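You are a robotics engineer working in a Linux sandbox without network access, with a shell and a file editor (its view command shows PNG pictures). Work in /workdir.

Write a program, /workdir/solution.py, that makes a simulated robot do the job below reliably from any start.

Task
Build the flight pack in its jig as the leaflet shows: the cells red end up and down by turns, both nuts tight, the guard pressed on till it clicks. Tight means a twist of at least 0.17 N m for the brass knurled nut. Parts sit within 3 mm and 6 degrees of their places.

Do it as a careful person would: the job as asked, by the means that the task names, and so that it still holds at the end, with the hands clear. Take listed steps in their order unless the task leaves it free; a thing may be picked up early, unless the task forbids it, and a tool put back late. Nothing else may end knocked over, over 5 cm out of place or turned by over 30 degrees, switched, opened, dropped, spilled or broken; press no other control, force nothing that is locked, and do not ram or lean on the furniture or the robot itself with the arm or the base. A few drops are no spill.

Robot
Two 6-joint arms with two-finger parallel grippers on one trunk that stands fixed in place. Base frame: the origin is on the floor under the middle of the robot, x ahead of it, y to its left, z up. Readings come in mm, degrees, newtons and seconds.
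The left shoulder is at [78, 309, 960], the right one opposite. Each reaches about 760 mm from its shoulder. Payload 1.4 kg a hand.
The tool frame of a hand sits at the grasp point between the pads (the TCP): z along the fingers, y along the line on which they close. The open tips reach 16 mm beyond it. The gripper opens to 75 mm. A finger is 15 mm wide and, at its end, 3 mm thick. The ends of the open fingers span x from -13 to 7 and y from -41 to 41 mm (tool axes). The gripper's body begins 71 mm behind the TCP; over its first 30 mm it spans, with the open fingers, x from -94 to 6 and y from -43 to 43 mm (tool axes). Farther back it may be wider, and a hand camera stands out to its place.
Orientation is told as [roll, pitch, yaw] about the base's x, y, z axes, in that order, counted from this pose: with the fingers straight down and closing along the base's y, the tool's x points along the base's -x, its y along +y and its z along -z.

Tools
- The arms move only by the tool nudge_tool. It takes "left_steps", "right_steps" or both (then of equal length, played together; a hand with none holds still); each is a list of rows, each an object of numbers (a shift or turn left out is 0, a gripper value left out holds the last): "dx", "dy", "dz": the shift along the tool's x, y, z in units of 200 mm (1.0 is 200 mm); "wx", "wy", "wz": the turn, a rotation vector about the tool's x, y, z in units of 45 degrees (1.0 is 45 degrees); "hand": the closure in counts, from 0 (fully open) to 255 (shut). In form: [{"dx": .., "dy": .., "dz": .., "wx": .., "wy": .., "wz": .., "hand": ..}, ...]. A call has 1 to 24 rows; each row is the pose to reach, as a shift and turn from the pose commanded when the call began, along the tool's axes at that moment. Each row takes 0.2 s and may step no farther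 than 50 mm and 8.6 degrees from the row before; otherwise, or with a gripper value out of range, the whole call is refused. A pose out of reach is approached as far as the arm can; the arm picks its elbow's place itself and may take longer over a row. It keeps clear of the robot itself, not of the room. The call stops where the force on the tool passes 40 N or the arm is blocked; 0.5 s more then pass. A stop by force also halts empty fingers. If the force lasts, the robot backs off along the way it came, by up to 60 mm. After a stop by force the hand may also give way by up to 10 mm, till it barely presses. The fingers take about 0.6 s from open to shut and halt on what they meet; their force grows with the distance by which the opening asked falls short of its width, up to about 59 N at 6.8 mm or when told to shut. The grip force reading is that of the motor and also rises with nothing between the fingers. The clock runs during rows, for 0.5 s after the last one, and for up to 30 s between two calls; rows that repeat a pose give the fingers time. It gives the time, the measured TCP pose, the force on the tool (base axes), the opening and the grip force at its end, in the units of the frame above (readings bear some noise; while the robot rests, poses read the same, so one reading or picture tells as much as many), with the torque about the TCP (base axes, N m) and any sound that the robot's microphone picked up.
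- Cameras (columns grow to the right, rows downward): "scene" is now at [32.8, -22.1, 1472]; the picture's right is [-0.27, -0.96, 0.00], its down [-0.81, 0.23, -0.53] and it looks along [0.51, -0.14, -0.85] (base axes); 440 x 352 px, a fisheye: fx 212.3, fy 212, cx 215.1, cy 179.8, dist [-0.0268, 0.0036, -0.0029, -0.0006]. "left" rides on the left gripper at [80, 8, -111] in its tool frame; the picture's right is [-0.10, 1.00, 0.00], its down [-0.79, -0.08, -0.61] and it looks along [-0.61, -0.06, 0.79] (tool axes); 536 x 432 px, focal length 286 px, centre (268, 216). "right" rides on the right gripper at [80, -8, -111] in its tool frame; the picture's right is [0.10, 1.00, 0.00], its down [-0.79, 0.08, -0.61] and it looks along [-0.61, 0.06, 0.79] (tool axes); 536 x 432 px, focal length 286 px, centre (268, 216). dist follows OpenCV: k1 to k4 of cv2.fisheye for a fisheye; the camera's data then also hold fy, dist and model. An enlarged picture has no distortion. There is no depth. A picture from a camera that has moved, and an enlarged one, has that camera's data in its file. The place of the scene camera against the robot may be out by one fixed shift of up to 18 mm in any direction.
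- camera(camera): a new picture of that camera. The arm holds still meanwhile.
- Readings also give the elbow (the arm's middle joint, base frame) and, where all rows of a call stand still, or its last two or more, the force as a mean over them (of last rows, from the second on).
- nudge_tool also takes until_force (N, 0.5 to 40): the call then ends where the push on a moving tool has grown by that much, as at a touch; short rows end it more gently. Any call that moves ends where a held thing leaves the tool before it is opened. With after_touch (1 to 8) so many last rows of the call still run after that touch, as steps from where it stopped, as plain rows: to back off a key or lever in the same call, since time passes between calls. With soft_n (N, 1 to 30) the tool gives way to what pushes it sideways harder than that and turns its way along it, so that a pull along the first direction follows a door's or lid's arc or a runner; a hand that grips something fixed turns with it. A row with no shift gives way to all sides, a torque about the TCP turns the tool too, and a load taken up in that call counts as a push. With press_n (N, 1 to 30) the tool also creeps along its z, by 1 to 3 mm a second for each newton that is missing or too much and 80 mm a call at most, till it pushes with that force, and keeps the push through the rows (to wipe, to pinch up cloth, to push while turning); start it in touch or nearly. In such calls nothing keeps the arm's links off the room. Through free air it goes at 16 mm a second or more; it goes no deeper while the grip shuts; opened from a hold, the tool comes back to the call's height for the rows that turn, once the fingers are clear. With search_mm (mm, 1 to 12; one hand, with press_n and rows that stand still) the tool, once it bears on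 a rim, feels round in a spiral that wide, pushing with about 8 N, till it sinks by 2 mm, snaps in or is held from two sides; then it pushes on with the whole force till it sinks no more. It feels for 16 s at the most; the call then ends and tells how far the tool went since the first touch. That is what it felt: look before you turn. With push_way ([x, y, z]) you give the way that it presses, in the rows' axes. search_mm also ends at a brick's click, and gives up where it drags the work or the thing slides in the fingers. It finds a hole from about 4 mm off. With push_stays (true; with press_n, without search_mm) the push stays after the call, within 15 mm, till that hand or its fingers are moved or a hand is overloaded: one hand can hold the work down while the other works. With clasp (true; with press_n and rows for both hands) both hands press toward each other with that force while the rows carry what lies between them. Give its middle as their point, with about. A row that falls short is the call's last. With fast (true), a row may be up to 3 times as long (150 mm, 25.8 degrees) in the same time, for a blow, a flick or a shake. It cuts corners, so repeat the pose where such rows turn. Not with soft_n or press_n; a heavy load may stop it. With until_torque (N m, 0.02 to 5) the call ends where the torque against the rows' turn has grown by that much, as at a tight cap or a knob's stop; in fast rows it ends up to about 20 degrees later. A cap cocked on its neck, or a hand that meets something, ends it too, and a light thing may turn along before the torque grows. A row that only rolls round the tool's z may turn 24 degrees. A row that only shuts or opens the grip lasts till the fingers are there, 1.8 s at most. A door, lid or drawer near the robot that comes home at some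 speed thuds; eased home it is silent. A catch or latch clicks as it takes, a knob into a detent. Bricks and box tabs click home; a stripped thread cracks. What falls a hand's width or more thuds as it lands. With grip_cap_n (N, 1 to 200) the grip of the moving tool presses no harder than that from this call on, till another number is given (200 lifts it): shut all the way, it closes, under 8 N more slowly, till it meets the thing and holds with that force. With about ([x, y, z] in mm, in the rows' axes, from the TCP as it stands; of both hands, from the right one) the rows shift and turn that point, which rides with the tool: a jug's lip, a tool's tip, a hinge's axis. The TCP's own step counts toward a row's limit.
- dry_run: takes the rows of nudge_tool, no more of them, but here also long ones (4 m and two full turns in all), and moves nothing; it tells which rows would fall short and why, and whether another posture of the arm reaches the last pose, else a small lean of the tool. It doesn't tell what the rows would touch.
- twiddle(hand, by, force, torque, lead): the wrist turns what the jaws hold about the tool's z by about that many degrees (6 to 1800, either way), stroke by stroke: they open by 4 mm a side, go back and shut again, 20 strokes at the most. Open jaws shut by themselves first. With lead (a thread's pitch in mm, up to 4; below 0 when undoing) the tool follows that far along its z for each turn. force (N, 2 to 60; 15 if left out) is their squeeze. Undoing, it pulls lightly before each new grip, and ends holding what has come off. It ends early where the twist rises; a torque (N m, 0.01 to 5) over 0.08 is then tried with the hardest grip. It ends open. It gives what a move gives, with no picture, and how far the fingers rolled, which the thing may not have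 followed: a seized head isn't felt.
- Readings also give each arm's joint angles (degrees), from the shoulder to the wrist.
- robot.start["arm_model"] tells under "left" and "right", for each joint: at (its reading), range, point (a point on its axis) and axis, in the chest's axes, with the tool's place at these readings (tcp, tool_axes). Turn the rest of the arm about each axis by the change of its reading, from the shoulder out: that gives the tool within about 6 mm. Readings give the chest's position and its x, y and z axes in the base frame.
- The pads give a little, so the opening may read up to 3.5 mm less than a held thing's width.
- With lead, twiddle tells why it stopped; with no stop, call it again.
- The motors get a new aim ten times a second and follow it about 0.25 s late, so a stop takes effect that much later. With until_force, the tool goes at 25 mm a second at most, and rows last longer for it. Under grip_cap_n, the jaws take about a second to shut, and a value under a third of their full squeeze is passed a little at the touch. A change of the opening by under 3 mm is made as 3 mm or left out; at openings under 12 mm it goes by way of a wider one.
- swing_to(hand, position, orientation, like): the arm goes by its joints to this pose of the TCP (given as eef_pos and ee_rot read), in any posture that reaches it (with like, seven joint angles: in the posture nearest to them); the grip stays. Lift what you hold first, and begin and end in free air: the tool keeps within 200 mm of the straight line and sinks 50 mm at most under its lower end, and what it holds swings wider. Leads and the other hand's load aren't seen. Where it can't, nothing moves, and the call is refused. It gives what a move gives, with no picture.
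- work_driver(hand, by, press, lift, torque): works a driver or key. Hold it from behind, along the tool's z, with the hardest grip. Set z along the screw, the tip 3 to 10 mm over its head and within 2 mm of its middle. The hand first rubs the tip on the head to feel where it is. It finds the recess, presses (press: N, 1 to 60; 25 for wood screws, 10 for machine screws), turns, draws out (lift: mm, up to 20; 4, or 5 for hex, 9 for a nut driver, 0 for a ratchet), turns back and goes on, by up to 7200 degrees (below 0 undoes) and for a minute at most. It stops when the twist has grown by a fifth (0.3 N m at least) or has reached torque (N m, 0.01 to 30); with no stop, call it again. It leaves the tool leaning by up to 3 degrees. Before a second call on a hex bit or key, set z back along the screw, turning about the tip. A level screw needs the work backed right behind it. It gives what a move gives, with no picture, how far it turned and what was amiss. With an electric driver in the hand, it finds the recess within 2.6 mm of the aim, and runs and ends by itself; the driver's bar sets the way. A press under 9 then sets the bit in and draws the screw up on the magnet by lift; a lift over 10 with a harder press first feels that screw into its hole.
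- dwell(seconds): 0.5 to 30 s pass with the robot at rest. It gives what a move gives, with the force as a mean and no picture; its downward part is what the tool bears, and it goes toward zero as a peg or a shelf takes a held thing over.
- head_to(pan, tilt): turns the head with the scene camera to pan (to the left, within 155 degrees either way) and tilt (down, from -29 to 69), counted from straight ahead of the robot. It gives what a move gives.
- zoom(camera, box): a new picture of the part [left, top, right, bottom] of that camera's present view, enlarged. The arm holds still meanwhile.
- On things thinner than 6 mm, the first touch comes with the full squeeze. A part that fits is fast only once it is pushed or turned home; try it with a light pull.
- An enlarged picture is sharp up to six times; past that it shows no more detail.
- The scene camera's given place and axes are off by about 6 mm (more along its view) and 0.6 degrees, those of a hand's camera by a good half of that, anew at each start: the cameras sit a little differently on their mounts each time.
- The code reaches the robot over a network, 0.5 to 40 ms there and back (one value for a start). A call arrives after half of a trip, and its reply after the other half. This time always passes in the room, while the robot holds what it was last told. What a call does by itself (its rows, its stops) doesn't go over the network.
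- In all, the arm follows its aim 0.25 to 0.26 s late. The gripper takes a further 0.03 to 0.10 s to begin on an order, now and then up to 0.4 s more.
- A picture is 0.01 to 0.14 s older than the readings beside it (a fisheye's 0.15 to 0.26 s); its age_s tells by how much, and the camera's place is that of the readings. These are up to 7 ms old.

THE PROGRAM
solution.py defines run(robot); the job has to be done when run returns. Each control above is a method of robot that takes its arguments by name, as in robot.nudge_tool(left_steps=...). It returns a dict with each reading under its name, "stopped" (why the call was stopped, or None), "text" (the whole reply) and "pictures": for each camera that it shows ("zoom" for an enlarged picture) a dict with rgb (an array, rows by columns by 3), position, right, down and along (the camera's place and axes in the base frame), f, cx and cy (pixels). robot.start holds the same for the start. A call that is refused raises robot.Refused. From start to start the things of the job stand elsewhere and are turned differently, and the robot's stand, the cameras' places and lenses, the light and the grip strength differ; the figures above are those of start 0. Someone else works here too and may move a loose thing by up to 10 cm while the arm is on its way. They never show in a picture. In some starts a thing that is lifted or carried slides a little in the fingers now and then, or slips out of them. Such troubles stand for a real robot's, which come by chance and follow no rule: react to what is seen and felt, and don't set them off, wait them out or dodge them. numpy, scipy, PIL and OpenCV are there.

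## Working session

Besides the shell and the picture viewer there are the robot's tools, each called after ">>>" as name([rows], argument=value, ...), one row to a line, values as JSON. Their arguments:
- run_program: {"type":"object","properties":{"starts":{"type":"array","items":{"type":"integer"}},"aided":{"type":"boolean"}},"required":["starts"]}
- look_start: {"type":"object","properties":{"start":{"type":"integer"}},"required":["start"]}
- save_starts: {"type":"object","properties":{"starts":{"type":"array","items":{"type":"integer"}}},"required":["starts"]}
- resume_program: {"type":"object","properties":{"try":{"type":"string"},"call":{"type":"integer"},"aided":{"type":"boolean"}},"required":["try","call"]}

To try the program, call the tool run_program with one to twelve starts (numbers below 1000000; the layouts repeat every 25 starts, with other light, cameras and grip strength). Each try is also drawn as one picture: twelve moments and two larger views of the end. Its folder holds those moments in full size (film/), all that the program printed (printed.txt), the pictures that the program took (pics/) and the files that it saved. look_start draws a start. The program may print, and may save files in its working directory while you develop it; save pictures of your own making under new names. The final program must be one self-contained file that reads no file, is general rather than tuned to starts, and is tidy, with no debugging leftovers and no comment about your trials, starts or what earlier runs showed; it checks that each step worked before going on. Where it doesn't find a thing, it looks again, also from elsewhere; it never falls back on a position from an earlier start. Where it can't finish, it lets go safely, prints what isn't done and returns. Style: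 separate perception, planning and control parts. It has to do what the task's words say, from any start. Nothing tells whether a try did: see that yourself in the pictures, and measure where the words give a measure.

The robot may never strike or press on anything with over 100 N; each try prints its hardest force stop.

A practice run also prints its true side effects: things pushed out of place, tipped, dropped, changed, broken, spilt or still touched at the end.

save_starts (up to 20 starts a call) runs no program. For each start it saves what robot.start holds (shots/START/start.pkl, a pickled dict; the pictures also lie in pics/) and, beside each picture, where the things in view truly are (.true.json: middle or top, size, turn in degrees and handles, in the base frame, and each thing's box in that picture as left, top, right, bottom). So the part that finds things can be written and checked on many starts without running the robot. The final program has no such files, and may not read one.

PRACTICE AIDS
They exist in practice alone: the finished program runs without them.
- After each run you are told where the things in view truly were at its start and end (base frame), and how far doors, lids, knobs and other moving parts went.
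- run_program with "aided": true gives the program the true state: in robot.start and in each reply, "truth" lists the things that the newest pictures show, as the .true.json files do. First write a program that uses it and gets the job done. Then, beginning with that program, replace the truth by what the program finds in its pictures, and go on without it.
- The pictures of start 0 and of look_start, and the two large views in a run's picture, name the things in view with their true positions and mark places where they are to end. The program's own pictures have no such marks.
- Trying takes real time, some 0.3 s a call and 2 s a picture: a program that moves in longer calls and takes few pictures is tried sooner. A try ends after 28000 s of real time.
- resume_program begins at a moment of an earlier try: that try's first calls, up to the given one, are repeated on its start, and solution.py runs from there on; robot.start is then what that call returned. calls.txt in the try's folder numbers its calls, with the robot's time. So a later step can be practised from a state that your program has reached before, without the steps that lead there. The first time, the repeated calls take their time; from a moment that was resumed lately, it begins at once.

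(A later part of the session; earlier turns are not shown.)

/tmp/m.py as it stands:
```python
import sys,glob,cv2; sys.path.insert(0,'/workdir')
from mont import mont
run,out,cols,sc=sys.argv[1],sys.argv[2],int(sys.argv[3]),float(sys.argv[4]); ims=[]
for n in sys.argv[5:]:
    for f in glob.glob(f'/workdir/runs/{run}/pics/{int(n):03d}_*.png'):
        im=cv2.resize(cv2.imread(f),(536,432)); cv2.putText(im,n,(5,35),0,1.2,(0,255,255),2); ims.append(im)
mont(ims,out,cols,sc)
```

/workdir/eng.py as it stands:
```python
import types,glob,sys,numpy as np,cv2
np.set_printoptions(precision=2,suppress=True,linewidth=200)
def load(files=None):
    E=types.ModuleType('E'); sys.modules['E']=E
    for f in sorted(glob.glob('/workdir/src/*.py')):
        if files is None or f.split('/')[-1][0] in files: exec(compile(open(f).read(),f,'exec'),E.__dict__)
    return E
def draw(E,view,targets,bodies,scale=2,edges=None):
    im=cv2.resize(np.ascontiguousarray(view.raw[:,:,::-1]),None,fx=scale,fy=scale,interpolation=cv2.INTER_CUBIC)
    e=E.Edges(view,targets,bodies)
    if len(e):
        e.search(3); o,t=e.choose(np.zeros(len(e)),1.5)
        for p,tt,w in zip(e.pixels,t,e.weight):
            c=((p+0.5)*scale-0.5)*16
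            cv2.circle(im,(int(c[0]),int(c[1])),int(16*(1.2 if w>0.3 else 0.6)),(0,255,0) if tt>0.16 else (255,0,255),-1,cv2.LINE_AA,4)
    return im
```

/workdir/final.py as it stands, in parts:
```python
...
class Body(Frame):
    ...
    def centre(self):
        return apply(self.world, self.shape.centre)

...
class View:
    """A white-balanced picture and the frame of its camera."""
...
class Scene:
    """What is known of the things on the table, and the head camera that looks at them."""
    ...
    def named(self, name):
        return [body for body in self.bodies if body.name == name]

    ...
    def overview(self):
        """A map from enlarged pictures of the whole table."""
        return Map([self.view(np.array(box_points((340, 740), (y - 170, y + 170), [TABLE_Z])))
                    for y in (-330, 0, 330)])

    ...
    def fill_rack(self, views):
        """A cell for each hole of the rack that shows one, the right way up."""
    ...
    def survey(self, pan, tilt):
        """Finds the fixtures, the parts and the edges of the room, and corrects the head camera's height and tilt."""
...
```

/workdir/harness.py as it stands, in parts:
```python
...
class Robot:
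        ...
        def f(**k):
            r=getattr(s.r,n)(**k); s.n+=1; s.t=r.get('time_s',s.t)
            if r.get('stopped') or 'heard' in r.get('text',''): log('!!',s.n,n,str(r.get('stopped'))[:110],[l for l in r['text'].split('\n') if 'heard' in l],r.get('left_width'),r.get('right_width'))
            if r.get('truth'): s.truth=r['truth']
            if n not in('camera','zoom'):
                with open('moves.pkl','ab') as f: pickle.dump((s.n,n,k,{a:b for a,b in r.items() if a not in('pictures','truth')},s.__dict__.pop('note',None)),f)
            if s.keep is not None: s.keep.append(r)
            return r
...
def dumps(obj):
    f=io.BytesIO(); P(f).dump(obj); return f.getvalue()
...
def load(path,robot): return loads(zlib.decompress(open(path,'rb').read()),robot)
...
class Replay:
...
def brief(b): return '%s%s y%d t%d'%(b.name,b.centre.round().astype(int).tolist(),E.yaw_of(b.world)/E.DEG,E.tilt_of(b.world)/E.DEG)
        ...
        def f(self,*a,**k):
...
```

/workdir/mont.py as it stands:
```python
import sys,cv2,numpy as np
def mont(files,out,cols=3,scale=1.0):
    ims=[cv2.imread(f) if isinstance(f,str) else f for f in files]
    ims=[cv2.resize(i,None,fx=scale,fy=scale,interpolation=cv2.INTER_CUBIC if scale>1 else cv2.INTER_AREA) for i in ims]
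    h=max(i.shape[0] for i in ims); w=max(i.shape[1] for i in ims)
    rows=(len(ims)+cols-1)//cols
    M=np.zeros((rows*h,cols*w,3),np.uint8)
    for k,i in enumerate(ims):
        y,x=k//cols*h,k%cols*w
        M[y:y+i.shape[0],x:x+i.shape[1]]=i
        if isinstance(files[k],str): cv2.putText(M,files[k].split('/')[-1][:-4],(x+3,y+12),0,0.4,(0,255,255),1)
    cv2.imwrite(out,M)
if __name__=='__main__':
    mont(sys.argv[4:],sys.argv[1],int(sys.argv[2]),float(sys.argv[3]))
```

View /tmp/a.png

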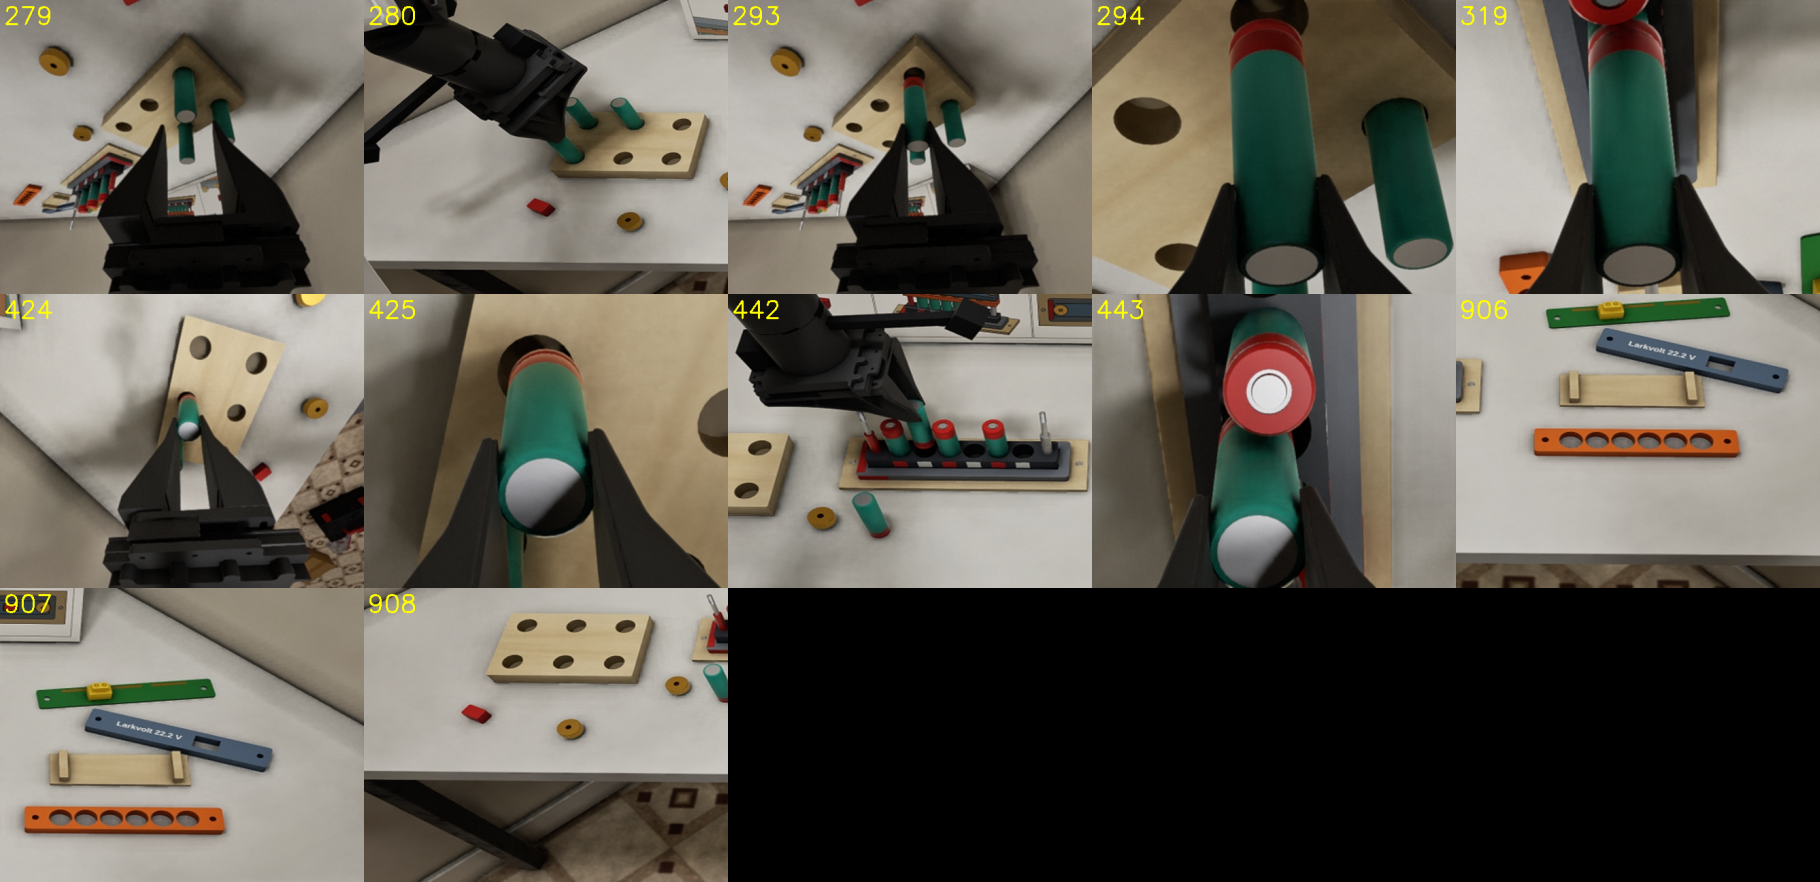

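View /tmp/b.png

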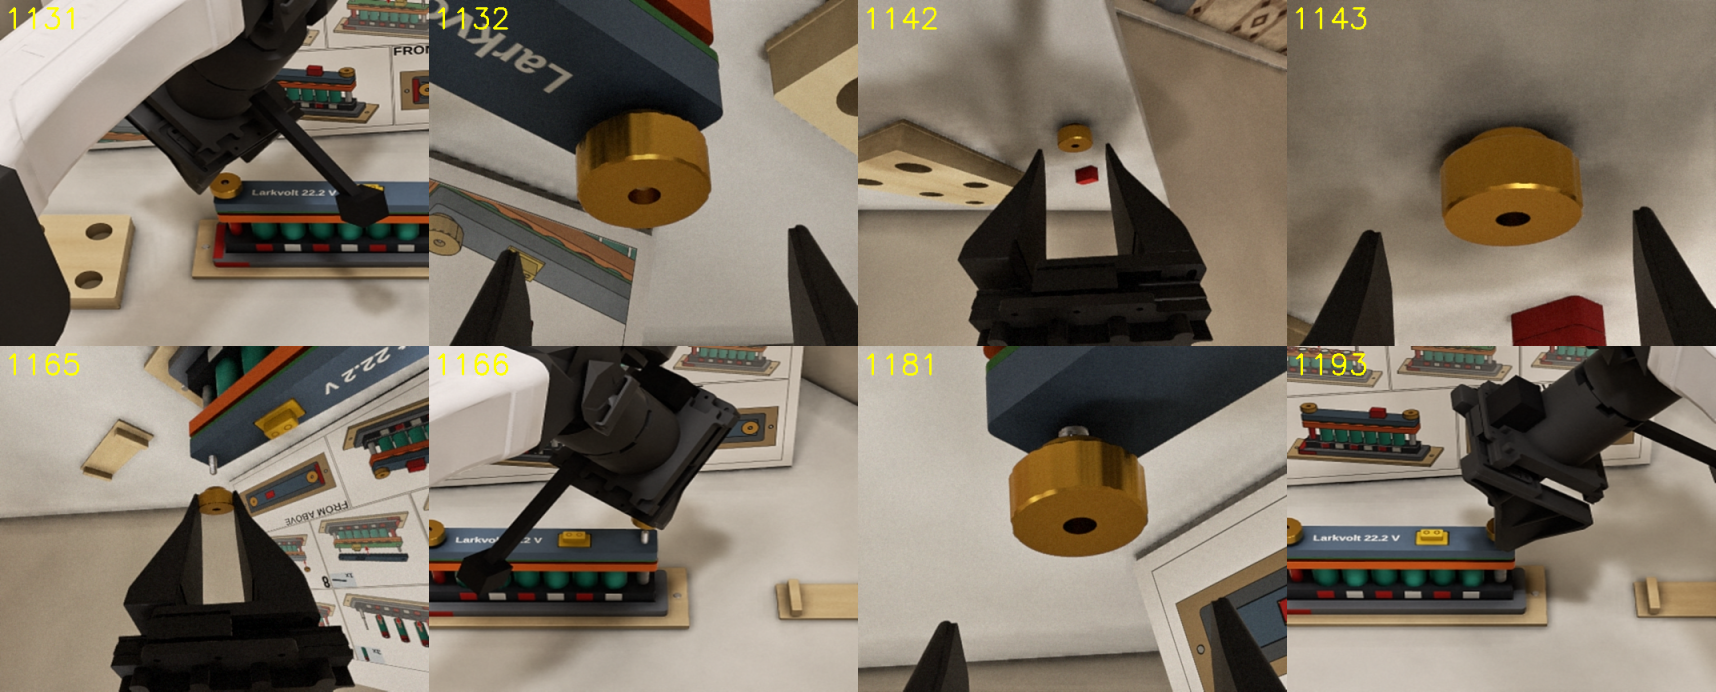

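```bash
cd /workdir; sed -n 60,282p src/k_arm.py; sed -n 440,475p src/i_plan.py
```

```text
        """The expected error at a posture, and its covariance."""
        number = self.samples[-1][1] + 0.3 if self.samples else 0
        here = [np.array([item]) for item in (q, number, *self.features(q))]
        own = self.kernel(here, here)
        if not self.samples:
            return np.zeros(6), own
        link = self.kernel(here, self.inputs)
        return link @ self.weights, own - link @ self.precision @ link.T


class Arm:
    """One arm with its gripper and camera. It moves by joint angles and allows for the joints' friction."""

    FRICTION = np.array([0.38, 1.4, 0.55, 0.52, 0.55, 0.6]) * DEG
    SCATTER = np.array([0.08, 0.25, 0.15, 0.1, 0.1, 0.2]) * DEG
    STIFFNESS = np.array([80, 80, 80, 10, 10, 10]) * 1000.0
    SHOULDER = np.eye(6)[1]

    def __init__(self, robot, side):
        self.robot, self.side = robot, side
        self.kin = Kinematics(robot.start, side)
        self.errors = ArmErrors(self.kin)
        self.tool = Frame(np.eye(4))
        self.jaws = {sign: Frame(np.eye(4), self.tool) for sign in (-1, 1)}
        self.fingers = [Body('finger', hull, np.eye(4), self.jaws[sign])
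                        for sign in (-1, 1) for hull in FINGER_HULLS[sign]]
        self.bodies = self.fingers + [Body('palm', hull, np.eye(4), self.tool) for hull in PALM_HULLS]
        self.held, self.parked, self.shut, self.adrift, self.clicks = None, False, False, False, 0
        self.lags = np.array([-self.FRICTION, self.FRICTION])
        self.take_readings(robot.start)
        self.command = self.read
        self.camera = Frame(inverse(self.read) @ camera_pose(robot.start['pictures'][side]), self.tool)
        sign = 1 if side == 'left' else -1
        self.park_posture = self.kin.exact(pose((170, 458 * sign, 985), rot(UP * sign * 52 * DEG) @ FINGERS_DOWN))

    def reading(self, name):
        return self.reply[f'{self.side}_{name}']

    def take_readings(self, reply):
        self.reply = reply
        axes = Rotation.from_euler('xyz', self.reading('ee_rot'), degrees=True).as_matrix() @ FINGERS_DOWN
        angles = np.array(self.reading('joint angles'))[MOVING_JOINTS] * DEG
        self.q = self.kin.fused(angles, pose(self.reading('eef_pos'), axes))
        self.read = self.kin.forward(self.q)
        self.opening = self.reading('width')
        self.clicks += bool(re.search('heard.*(snap|click)', reply['text']))
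        self.tool.local = displaced(self.read, self.error_at(self.q))
        for sign, jaw in self.jaws.items():
            jaw.local = pose((0, sign * self.opening / 2, 0))

    def error_at(self, q):
        return self.errors.predict(q)[0]

    def true_tool(self, q):
        return displaced(self.kin.forward(q), self.error_at(q))

    def posture_for(self, tool):
        """The joint readings at which the tool truly has that pose."""
        q = self.q if np.abs(self.kin.solve(tool)[0] - self.q).max() < 0.2 else self.kin.solve(tool)[0]
        for _ in range(3):
            q = self.kin.exact(displaced(tool, -self.error_at(q)))
        return q

    def nudge(self, rows, **options):
        self.parked = False
        self.shut = rows[-1]['hand'] == closure(0) if 'hand' in rows[-1] else self.shut
        self.take_readings(self.robot.nudge_tool(**{f'{self.side}_steps': rows}, **options))
        stop = self.reply['stopped'] or ('the arm fell short' if 'out of reach' in self.reply['text'] else None)
        if stop:
            self.command, self.adrift = self.read, True
            raise Slip(stop) if 'left the tool' in stop else Stall(stop) if 'torque' in stop else Trouble(stop)

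    def send(self, postures, opening=None, **options):
        """Commands these joint angles, one row each."""
        aims = [self.kin.forward(q) for q in postures]
        poses = []
        for before, after in zip([self.command] + aims, aims):
            twist = twist_between(before, after)
            count = int(max(np.linalg.norm(twist[:3]) / 48, np.linalg.norm(twist[3:]) / (8.2 * DEG))) + 1
            poses += [blend(before, after, (k + 1) / count) for k in range(count)]
        for first in range(0, len(poses), 24):
            rows = []
            for aim in poses[first:first + 24]:
                values = twist_between(self.command, aim) / np.repeat([200, 45 * DEG], 3)
                rows.append(dict(zip(('dx', 'dy', 'dz', 'wx', 'wy', 'wz'), map(float, values))))
                if opening is not None:
                    rows[-1]['hand'] = closure(opening)
            self.nudge(rows, **options)
            self.command = aim

    def anchor(self):
        """Makes the present pose the commanded one where a stop has left that unsure."""
        if self.adrift:
            self.command, self.adrift = self.read, False
            angles = Rotation.from_matrix(self.read[:3, :3] @ FINGERS_DOWN).as_euler('xyz', degrees=True)
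            with suppress(self.robot.Refused):
                self.take_readings(self.robot.swing_to(hand=self.side, position=self.read[:3, 3].tolist(),
                                                       orientation=angles.tolist(), like=self.reading('joint angles')))

    def wait(self, seconds):
        self.take_readings(self.robot.dwell(seconds=seconds))

    def lead(self, way):
        """How far commands must lie from the readings for joints that move down (-1), rest (0) or move up (1)."""
        return self.lags.mean(0) + way * (self.lags[1] - self.lags[0]) / 2

    def finish(self, commands, goal, way, opening=None):
        """Sends commands that end at a goal and then rest there, and learns what each joint trails.

        The robot ignores very small steps, so the last rows waver within the friction of the shoulder.
        """
        before, aim, rest = self.q, goal + self.lead(way), goal + self.lead(0)
        waver = self.SHOULDER * 0.5 * DEG
        ramp = [aim - way * waver * 2, aim - way * waver] if way[1] else [aim + waver, aim - waver]
        self.send([*commands, *ramp, aim, *[aim] * int(2 * abs(way[1])), rest + waver, rest], opening)
        gain = np.where(np.abs(self.q - before) < 0.07 * DEG, 0.8, 0.5)
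        change = np.clip((goal - self.q) * gain, -0.3 * self.FRICTION, 0.3 * self.FRICTION)
        self.lags += change * [way < 0, way > 0]
        self.lags = np.clip(self.lags, np.outer([-1.9, 0.3], self.FRICTION), np.outer([-0.3, 1.9], self.FRICTION))

    def follow(self, postures, opening=None, rest=True, **options):
        """Goes along the postures, leading each joint by what it trails in its direction of travel."""
        commands, way = [], np.zeros(6)
        path = np.array([self.q, *postures])
        for k, q in enumerate(postures):
            ahead = path[min(k + 2, len(postures))] - path[k]
            way = np.where(np.abs(ahead) > 0.1 * DEG, np.sign(ahead), way)
            commands.append(q + self.lead(way))
        if rest:
            self.finish(commands, postures[-1], way, opening)
        else:
            self.send(commands + commands[-1:], opening, **options)

    def relax(self):
        self.send([self.q + self.lead(0) + self.SHOULDER * waver * DEG for waver in (0.5, 0)])

    def trim(self, change):
        """Turns some joints by a little and leaves the others at rest."""
        self.finish([], self.q + change, np.sign(change))

    def push(self, point, force, rows=5):
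        """Commands the joints so far past their places that they push a point straight down with that force."""
        lever = point - self.tool.world[:3, 3]
        wrench = np.r_[-UP, np.cross(lever, -UP)] * force
        goal = self.q + (self.kin.jacobian(self.q).T @ wrench) / self.STIFFNESS
        start = self.kin.exact(self.command)
        self.send([start + (goal - start) * min(1, (k + 1) / rows) for k in range(rows + 2)])

    def best_trim(self, miss, slopes):
        """The change of few joints that is likely to leave the least of a miss; each one that moves adds scatter."""
        options = []
        for moving in map(np.array, box_points(*[(False, True)] * 6)[1:]):
            j = slopes[:, moving]
            step = -np.linalg.solve(j.T @ j + np.eye(moving.sum()) / (3 * DEG) ** 2, j.T @ miss)
            change = np.zeros(6)
            change[moving] = step
            left = ((miss + j @ step) ** 2).sum() + ((j * self.SCATTER[moving]) ** 2).sum()
            options.append((left + (step ** 2).sum() / (3 * DEG) ** 2, change))
        return min(options, key=lambda option: option[0])[1]

    def slopes(self, measure):
        """A measure of the tool's true pose, and how it changes with each joint."""
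        tool = self.tool.world
        value = measure(tool)
        moves = self.kin.jacobian(self.q).T * 1e-4
        return value, np.array([(measure(displaced(tool, move)) - value) / 1e-4 for move in moves]).T

    def travel(self, route, opening=None):
        """Goes through the postures of a route with a soft start and end."""
        self.anchor()
        corners = np.array([self.q, *route])
        marks = row_marks(corners)
        count = int(marks[-1]) + 4
        speed = np.minimum(1, np.minimum(np.arange(1, count + 1), np.arange(count, 0, -1)) / 4)
        along = np.cumsum(speed) / speed.sum() * marks[-1]
        self.follow(list(np.array([np.interp(along, marks, column) for column in corners.T]).T), opening)
        if np.abs(self.q - route[-1]).max() > 4 * DEG:
            self.adrift = True
            raise Trouble(f'the {self.side} arm did not get where it was sent')

    def line(self, tool, step=6.0):
        """Postures along the straight way to a true tool pose."""
        goal = self.kin.forward(self.posture_for(tool))
        twist = twist_between(self.read, goal)
        count = int(max(np.linalg.norm(twist[:3]) / step, np.linalg.norm(twist[3:]) / (step * 0.5 * DEG))) + 1
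        return [self.kin.exact(blend(self.read, goal, (k + 1) / count)) for k in range(count)]

    def rise(self, height):
        self.follow(self.line(shifted(self.tool.world, UP * height)))

    def grip(self, opening, force=200):
        self.nudge([{'hand': closure(opening)}], grip_cap_n=force)

    def press(self, force):
        """Lets the robot creep straight down till it pushes with that force."""
        self.nudge([{'dz': 0.0}] * 15, press_n=force, push_way=[float(v) for v in -self.tool.world[2, :3]])
        self.command, self.adrift = self.read, True

    def wide_view(self):
        return View(self.robot.camera(camera=self.side)['pictures'][self.side], self.camera)

    def close_views(self, wide, points):
        """An enlarged picture of these points, or none where it would add little to the wide one."""
        box = zoom_box(wide.project(points), wide.size, wide.size[0] / 4)
        if box[2] - box[0] > 0.7 * wide.size[0]:
            return []
        return [View(self.robot.zoom(camera=self.side, box=box)['pictures']['zoom'], self.camera)]

    def tool_spread(self):
        """How well the tool's pose is known, along its own axes."""
        axes = block_diag(*[self.read[:3, :3]] * 2)
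        return np.sqrt(np.diag(axes.T @ self.errors.predict(self.q)[1] @ axes))

    def forget(self):
        self.errors = ArmErrors(self.kin)

    def learn(self, covariance):
        """Takes the tool frame's present pose as measured."""
        axes = block_diag(*[self.tool.local[:3, :3]] * 2)
        noise = axes @ covariance @ axes.T + np.diag(spread(0.15, 0.06) ** 2)
        self.errors.add(self.q, displacement(self.read, self.tool.local), noise)



def plan_stroke(arms, nut, around, failed=()):
    """The longest stroke for a nut on its post, with the hand not leaning more than need be and unlike failed ones."""
    best, best_worth = None, -np.inf
    seat = apply(nut.parent.world, (nut.local[0, 3], 0, COVER_TOP))
    turns = np.array([flat_pose(*seat, yaw) for yaw in np.arange(0, 2 * np.pi - 0.01, Stroke.STEP)])
    for hold in Stroke.HOLDS:
        tools = turns @ hold
        clear = np.array([around.gripper(tool, Stroke.OPENING) > 2 for tool in tools])
        for arm in arms:
            span = -Stroke.STEP
            doubt = sum(old.arm is arm and old.nut is nut and np.abs(old.hold - hold)[2, :3].max() < 0.15
                        for old in failed)
            for k, fits in enumerate(np.tile(clear & (reach_costs(arm, tools, 16, around) < 4), 2)):
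                span = min(span + Stroke.STEP, RUN_DOWN.span) if fits else -Stroke.STEP
                worth = np.log(max(span, 0.01)) - 0.8 * np.arccos(-hold[2, 2]) - 0.05 * arm.parked - 0.25 * doubt
                if span > 25 * DEG and worth > best_worth:
                    best, best_worth = Stroke(arm, nut, hold, k * Stroke.STEP, span), worth
    if best is None:
        raise Trouble('the nut is out of reach')
    return best


ROW_SPAN = np.array([3.6, 3.6, 4.5, 6.0, 6.0, 7.0]) * DEG


def row_marks(route):
    """After how many rows each posture of a route is reached."""
    return np.r_[0, np.cumsum(np.abs(np.diff(route, axis=0) / ROW_SPAN).max(1) + 1e-6)]


class Router:
    """Finds postures that take an arm, with its fingers at that opening, clear of everything."""

    GAP, MOST_SHORTFALL = 20.0, 12.0
    LEAST_SHOULDER = -12 * DEG
```

```bash
cd /workdir; A=$(ls runs/059_start104/pics/*.png | sed 's/.*\///; s/_.*//' | sort -n | uniq | tail -52 | head -30 | tr '\n' ' '); B=$(ls runs/059_start115/pics/*.png | sed 's/.*\///; s/_.*//' | sort -n | uniq | tail -26 | head -15 | tr '\n' ' '); echo $A; echo $B; python3 /tmp/m.py 059_start104 /tmp/a.png 6 0.58 $A; python3 /tmp/m.py 059_start115 /tmp/b.png 5 0.7 $B
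```

```text
889 890 891 895 896 897 901 902 903 904 905 906 907 908 909 910 913 914 915 920 921 922 923 924 925 926 927 928 929 933
1192 1193 1194 1202 1203 1204 1226 1227 1228 1243 1244 1245 1256 1257 1258
```

View /tmp/a.png

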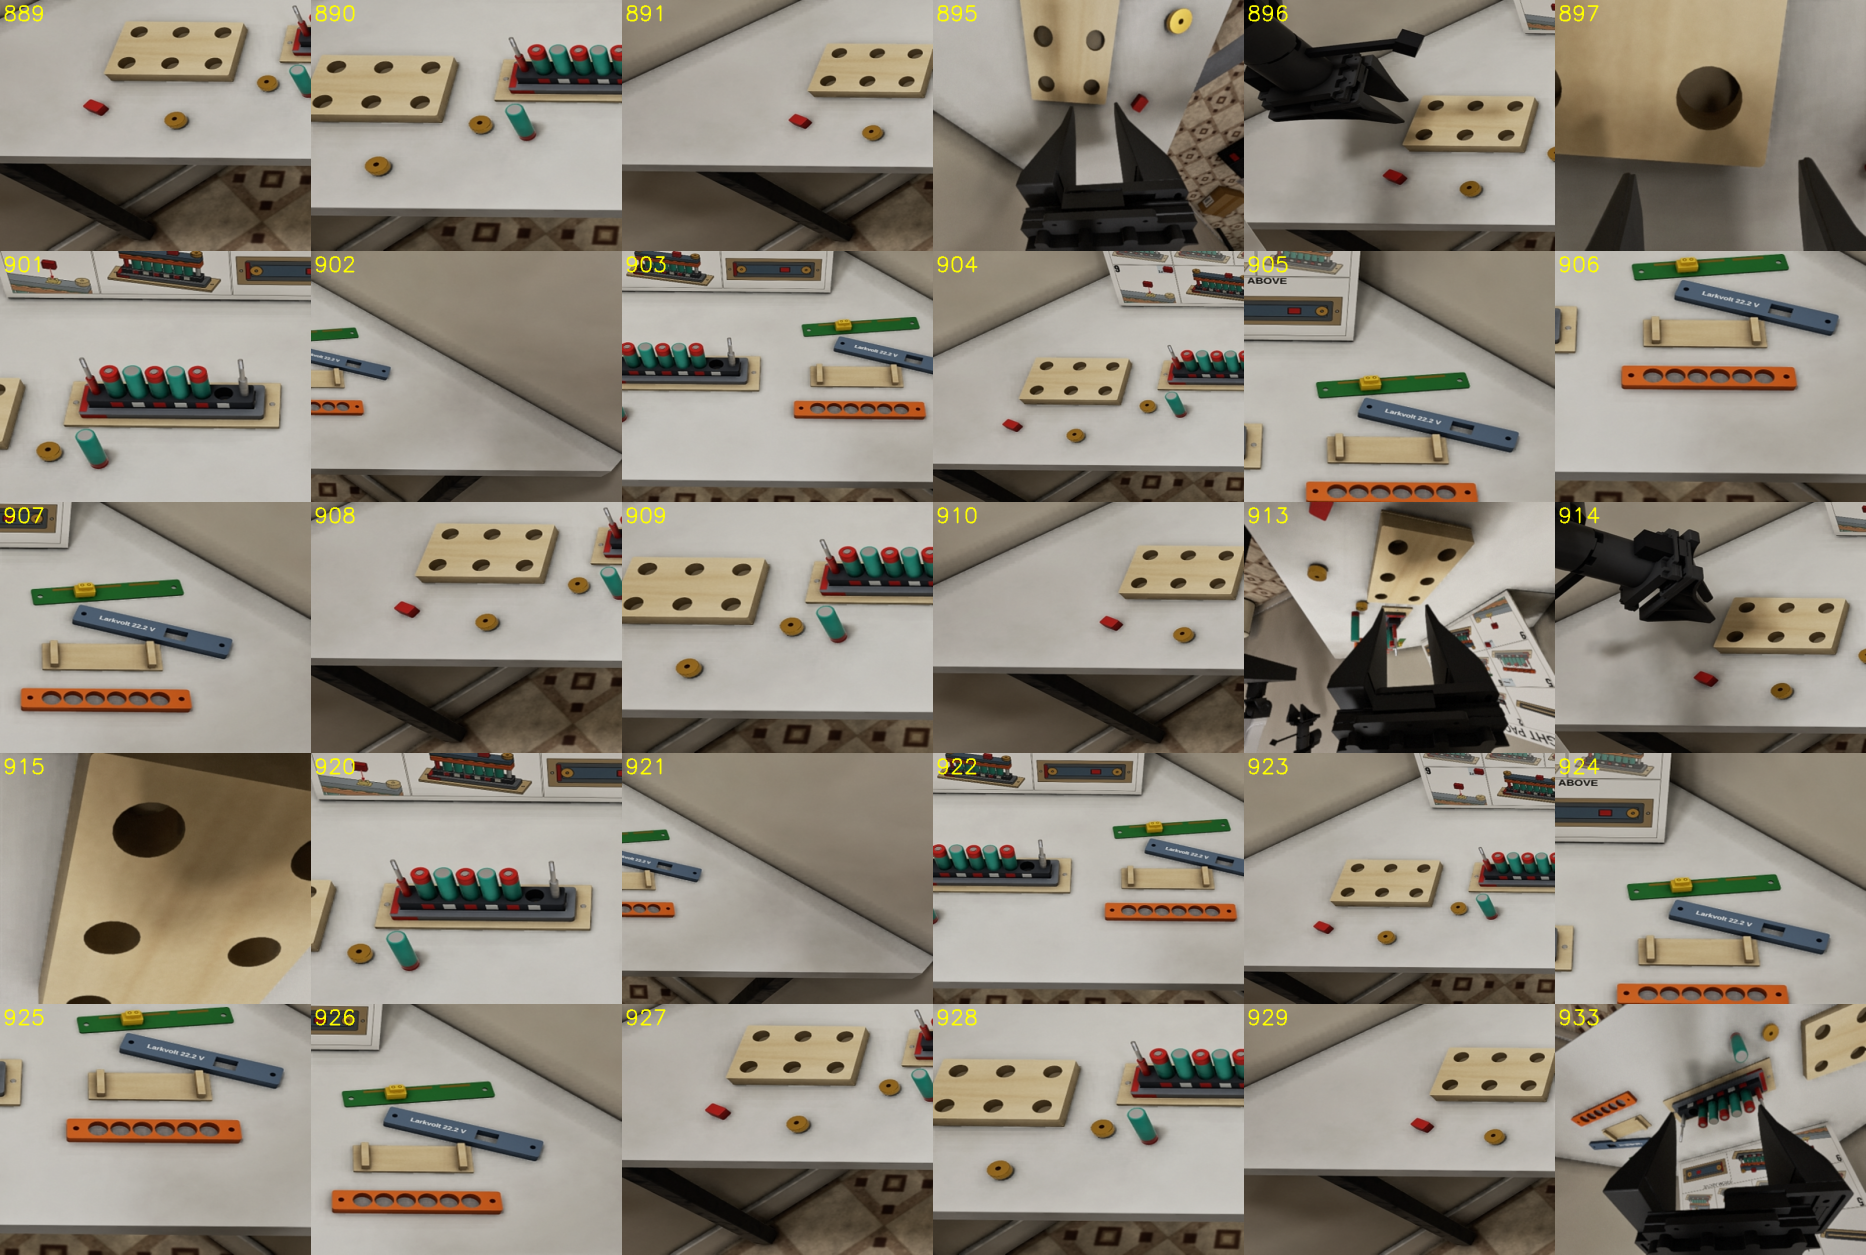

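View /tmp/b.png

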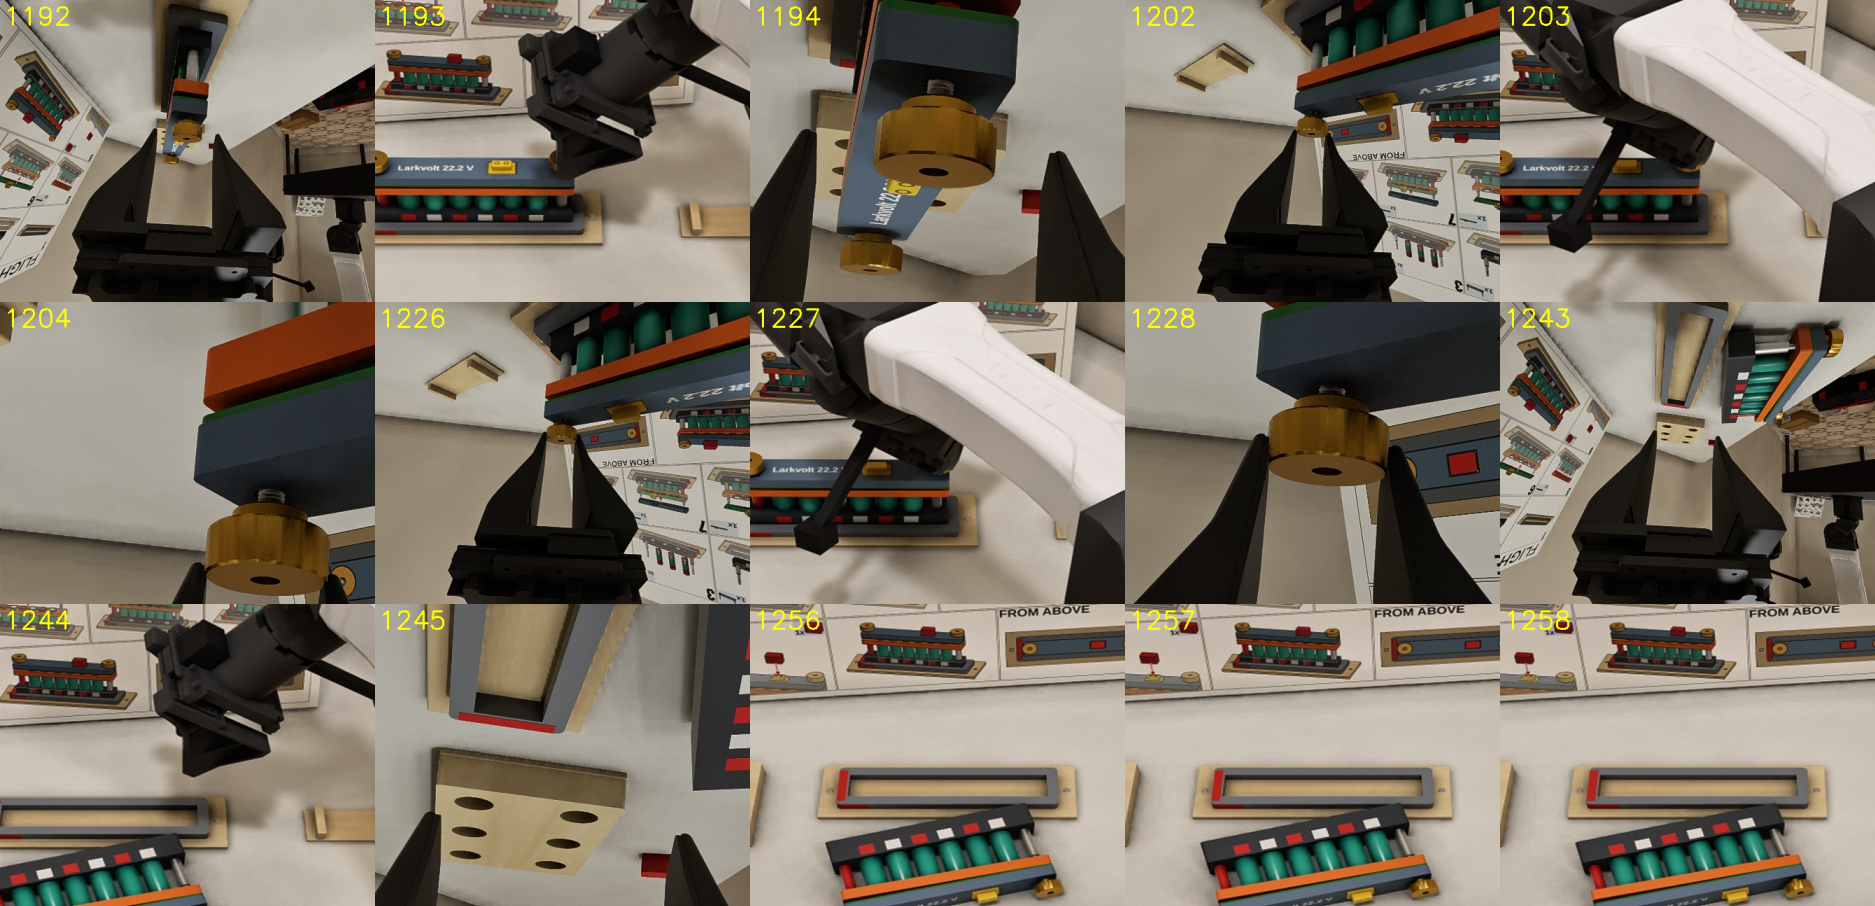

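```bash
cd /workdir; grep -n "def agreement" -A22 src/*.py; cat > /tmp/t104.py <<'E'
import sys,glob,json; sys.path.insert(0,'/workdir')
from harness import *
np.set_printoptions(precision=2)
run=sys.argv[1]
fs=sorted(glob.glob(f'runs/{run}/pics/*.png'),key=lambda f:int(f.split('/')[-1].split('_')[0]))
def pic(f):
    c=json.load(open(f[:-3]+'json')); c['rgb']=cv2.imread(f)[:,:,::-1].copy(); return c
num=lambda f:int(f.split('/')[-1].split('_')[0])
class R:
    def __init__(s): s.i=next(i for i,f in enumerate(fs) if 'scene' in f and num(f)>0); s.i=max(i for i,f in enumerate(fs[:20]) if 'scene' in f)
    def head_to(s,**k): pass
    def dwell(s,**k): pass
    def camera(s,**k): s.i+=1; return dict(pictures=dict(scene=pic(fs[s.i-1])))
    def zoom(s,**k): s.i+=1; return dict(pictures=dict(zoom=pic(fs[s.i-1])))
r=R(); S=E.Scene(r); S.survey(0,58); print([brief(b) for b in S.bodies])
first=[E.View(pic(fs[r.i-k]),S.camera) for k in ()]
pickle.dump(dumps((S.bodies,S.camera,S.jig,S.rack,S.lens)),open(f'/tmp/sc_{run}.pkl','wb'))
old=E.agreement
def ag(b,v,bs):
    a=old(b,v,bs); print('%s %.2f'%(b.centre[:2].round(),a),end='; '); return a
E.agreement=ag
for n in map(int,sys.argv[2:]):
    r.i=next(i for i,f in enumerate(fs) if num(f)==n); ch=S.overview()
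    S.bodies=[b for b in S.bodies if b.name!='cell']; S.fill_rack(ch.views); print('\n',[brief(b) for b in S.named('cell')])
E
timeout 100 python3 /tmp/t104.py 059_start104 902 921
```

```text
src/f_find.py:123:def agreement(body, views, bodies):
src/f_find.py-124-    """How well the colours inside a body's outline match it, from 0 to 1; each material has a say."""
src/f_find.py-125-    match, materials = [], []
src/f_find.py-126-    for view in views:
src/f_find.py-127-        corners = view.project(body.outline)
src/f_find.py-128-        low, high = np.maximum(corners.min(0), 0), np.minimum(corners.max(0), view.size - 1)
src/f_find.py-129-        if (high - low).min() > 3:
src/f_find.py-130-            stride = max(1.0, np.sqrt(np.prod(high - low) / 5000))
src/f_find.py-131-            grid = np.stack(np.meshgrid(*(np.arange(a, b, stride) for a, b in zip(low, high))), -1)
src/f_find.py-132-            _, material, _, level, owner = cast(bodies, view.camera.world[:3, 3], view.rays(grid).reshape(-1, 3))
src/f_find.py-133-            expected = PALETTE[material, 1 - level]
src/f_find.py-134-            mine = owner == bodies.index(body)
src/f_find.py-135-            match.append(likeness(tone(view.sample(grid)).reshape(-1, 3), tone(expected))[mine])
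src/f_find.py-136-            materials.append(material[mine])
src/f_find.py-137-    if not sum(map(len, match)):
src/f_find.py-138-        return 0.0
src/f_find.py-139-    match, materials = np.concatenate(match), np.concatenate(materials)
src/f_find.py-140-    return float(np.average(match, weights=np.bincount(materials)[materials] ** -0.5))
src/f_find.py-141-
src/f_find.py-142-
['jig[525, 138, 747] y-90 t0', 'rack[507, 374, 750] y89 t0', 'stand[519, -102, 747] y89 t0', 'cell[535, 321, 777] y89 t0', 'cell[479, 322, 777] y89 t0', 'cell[535, 373, 777] y89 t179', 'cell[479, 374, 777] y89 t0', 'cell[536, 425, 777] y89 t179', 'cell[480, 426, 777] y89 t179', 'shell[405, -1, 787] y-111 t0', 'board[627, -114, 750] y96 t0', 'spacer[453, -101, 745] y-90 t0', 'cover[558, -156, 745] y-109 t0', 'nut[391, 351, 747] y0 t0', 'nut[452, 256, 747] y0 t0', 'guard[411, 449, 747] y65 t0']
[535.00 321.00] 0.16; [535.00 321.00] 0.28; [479.00 322.00] 0.08; [479.00 322.00] 0.11; [535.00 373.00] 0.16; [535.00 373.00] 0.28; [479.00 374.00] 0.07; [479.00 374.00] 0.10; [536.00 425.00] 0.17; [536.00 425.00] 0.29; [480.00 426.00] 0.18; [480.00 426.00] 0.31; 
 ['cell[480, 426, 777] y89 t179']
[535.00 321.00] 0.16; [535.00 321.00] 0.28; [479.00 322.00] 0.07; [479.00 322.00] 0.11; [535.00 373.00] 0.16; [535.00 373.00] 0.28; [479.00 374.00] 0.07; [479.00 374.00] 0.10; [536.00 425.00] 0.17; [536.00 425.00] 0.29; [480.00 426.00] 0.18; [480.00 426.00] 0.31; 
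 ['cell[480, 426, 777] y89 t179']
```

```bash
cd /workdir; python3 - <<'E'
import cv2,sys
sys.path.insert(0,'/workdir')
from mont import mont
import glob
ims=[]
for n in (1190,1193,1203,1227,1189,1202,1226,1243):
    for f in glob.glob(f'runs/059_start115/pics/{n}_*.png'):
        im=cv2.resize(cv2.imread(f),(670,540)); cv2.putText(im,str(n),(5,35),0,1.2,(0,255,255),2); ims.append(im)
mont(ims,'/tmp/b.png',3,0.95)
E
ls runs/059_start115/pics/*.png | sed 's/.*\///' | sort -n | tail -34 | tr '\n' ' '; sed -n 1128,1160p runs/059_start115/calls.txt | tr '\n' ';'
```

```text
1174_zoom.png 1175_zoom.png 1179_left.png 1180_zoom.png 1181_zoom.png 1187_right.png 1188_zoom.png 1189_zoom.png 1192_right.png 1193_zoom.png 1194_zoom.png 1202_right.png 1203_zoom.png 1204_zoom.png 1226_right.png 1227_zoom.png 1228_zoom.png 1243_right.png 1244_zoom.png 1245_zoom.png 1256_zoom.png 1257_zoom.png 1258_zoom.png 1259_zoom.png 1260_zoom.png 1261_zoom.png 1262_zoom.png 1263_zoom.png 1264_zoom.png 1265_zoom.png 1266_zoom.png 1267_zoom.png 1268_zoom.png 1269_zoom.png 1128 1392.3 s zoom;1129 1395.1 s nudge_tool;1130 1396.8 s nudge_tool;1131 1396.9 s camera;1132 1396.9 s zoom;1133 1397.2 s zoom;1134 1399.4 s nudge_tool;1135 1403.7 s nudge_tool;1136 1404.9 s nudge_tool;1137 1410.2 s nudge_tool;1138 1413.5 s nudge_tool;1139 1415.0 s nudge_tool;1140 1419.4 s nudge_tool;1141 1419.4 s camera;1142 1419.4 s zoom;1143 1419.7 s zoom;1144 1426.5 s nudge_tool;1145 1431.9 s nudge_tool;1146 1435.0 s nudge_tool;1147 1437.3 s nudge_tool;1148 1438.9 s nudge_tool;1149 1440.4 s nudge_tool;1150 1441.9 s nudge_tool;1151 1446.7 s nudge_tool;1152 1447.6 s nudge_tool;1153 1453.0 s nudge_tool;1154 1456.3 s nudge_tool;1155 1458.6 s nudge_tool;1156 1460.1 s nudge_tool;1157 1461.9 s nudge_tool;1158 1466.7 s nudge_tool;1159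 1467.6 s nudge_tool;1160 1473.0 s nudge_tool;
```

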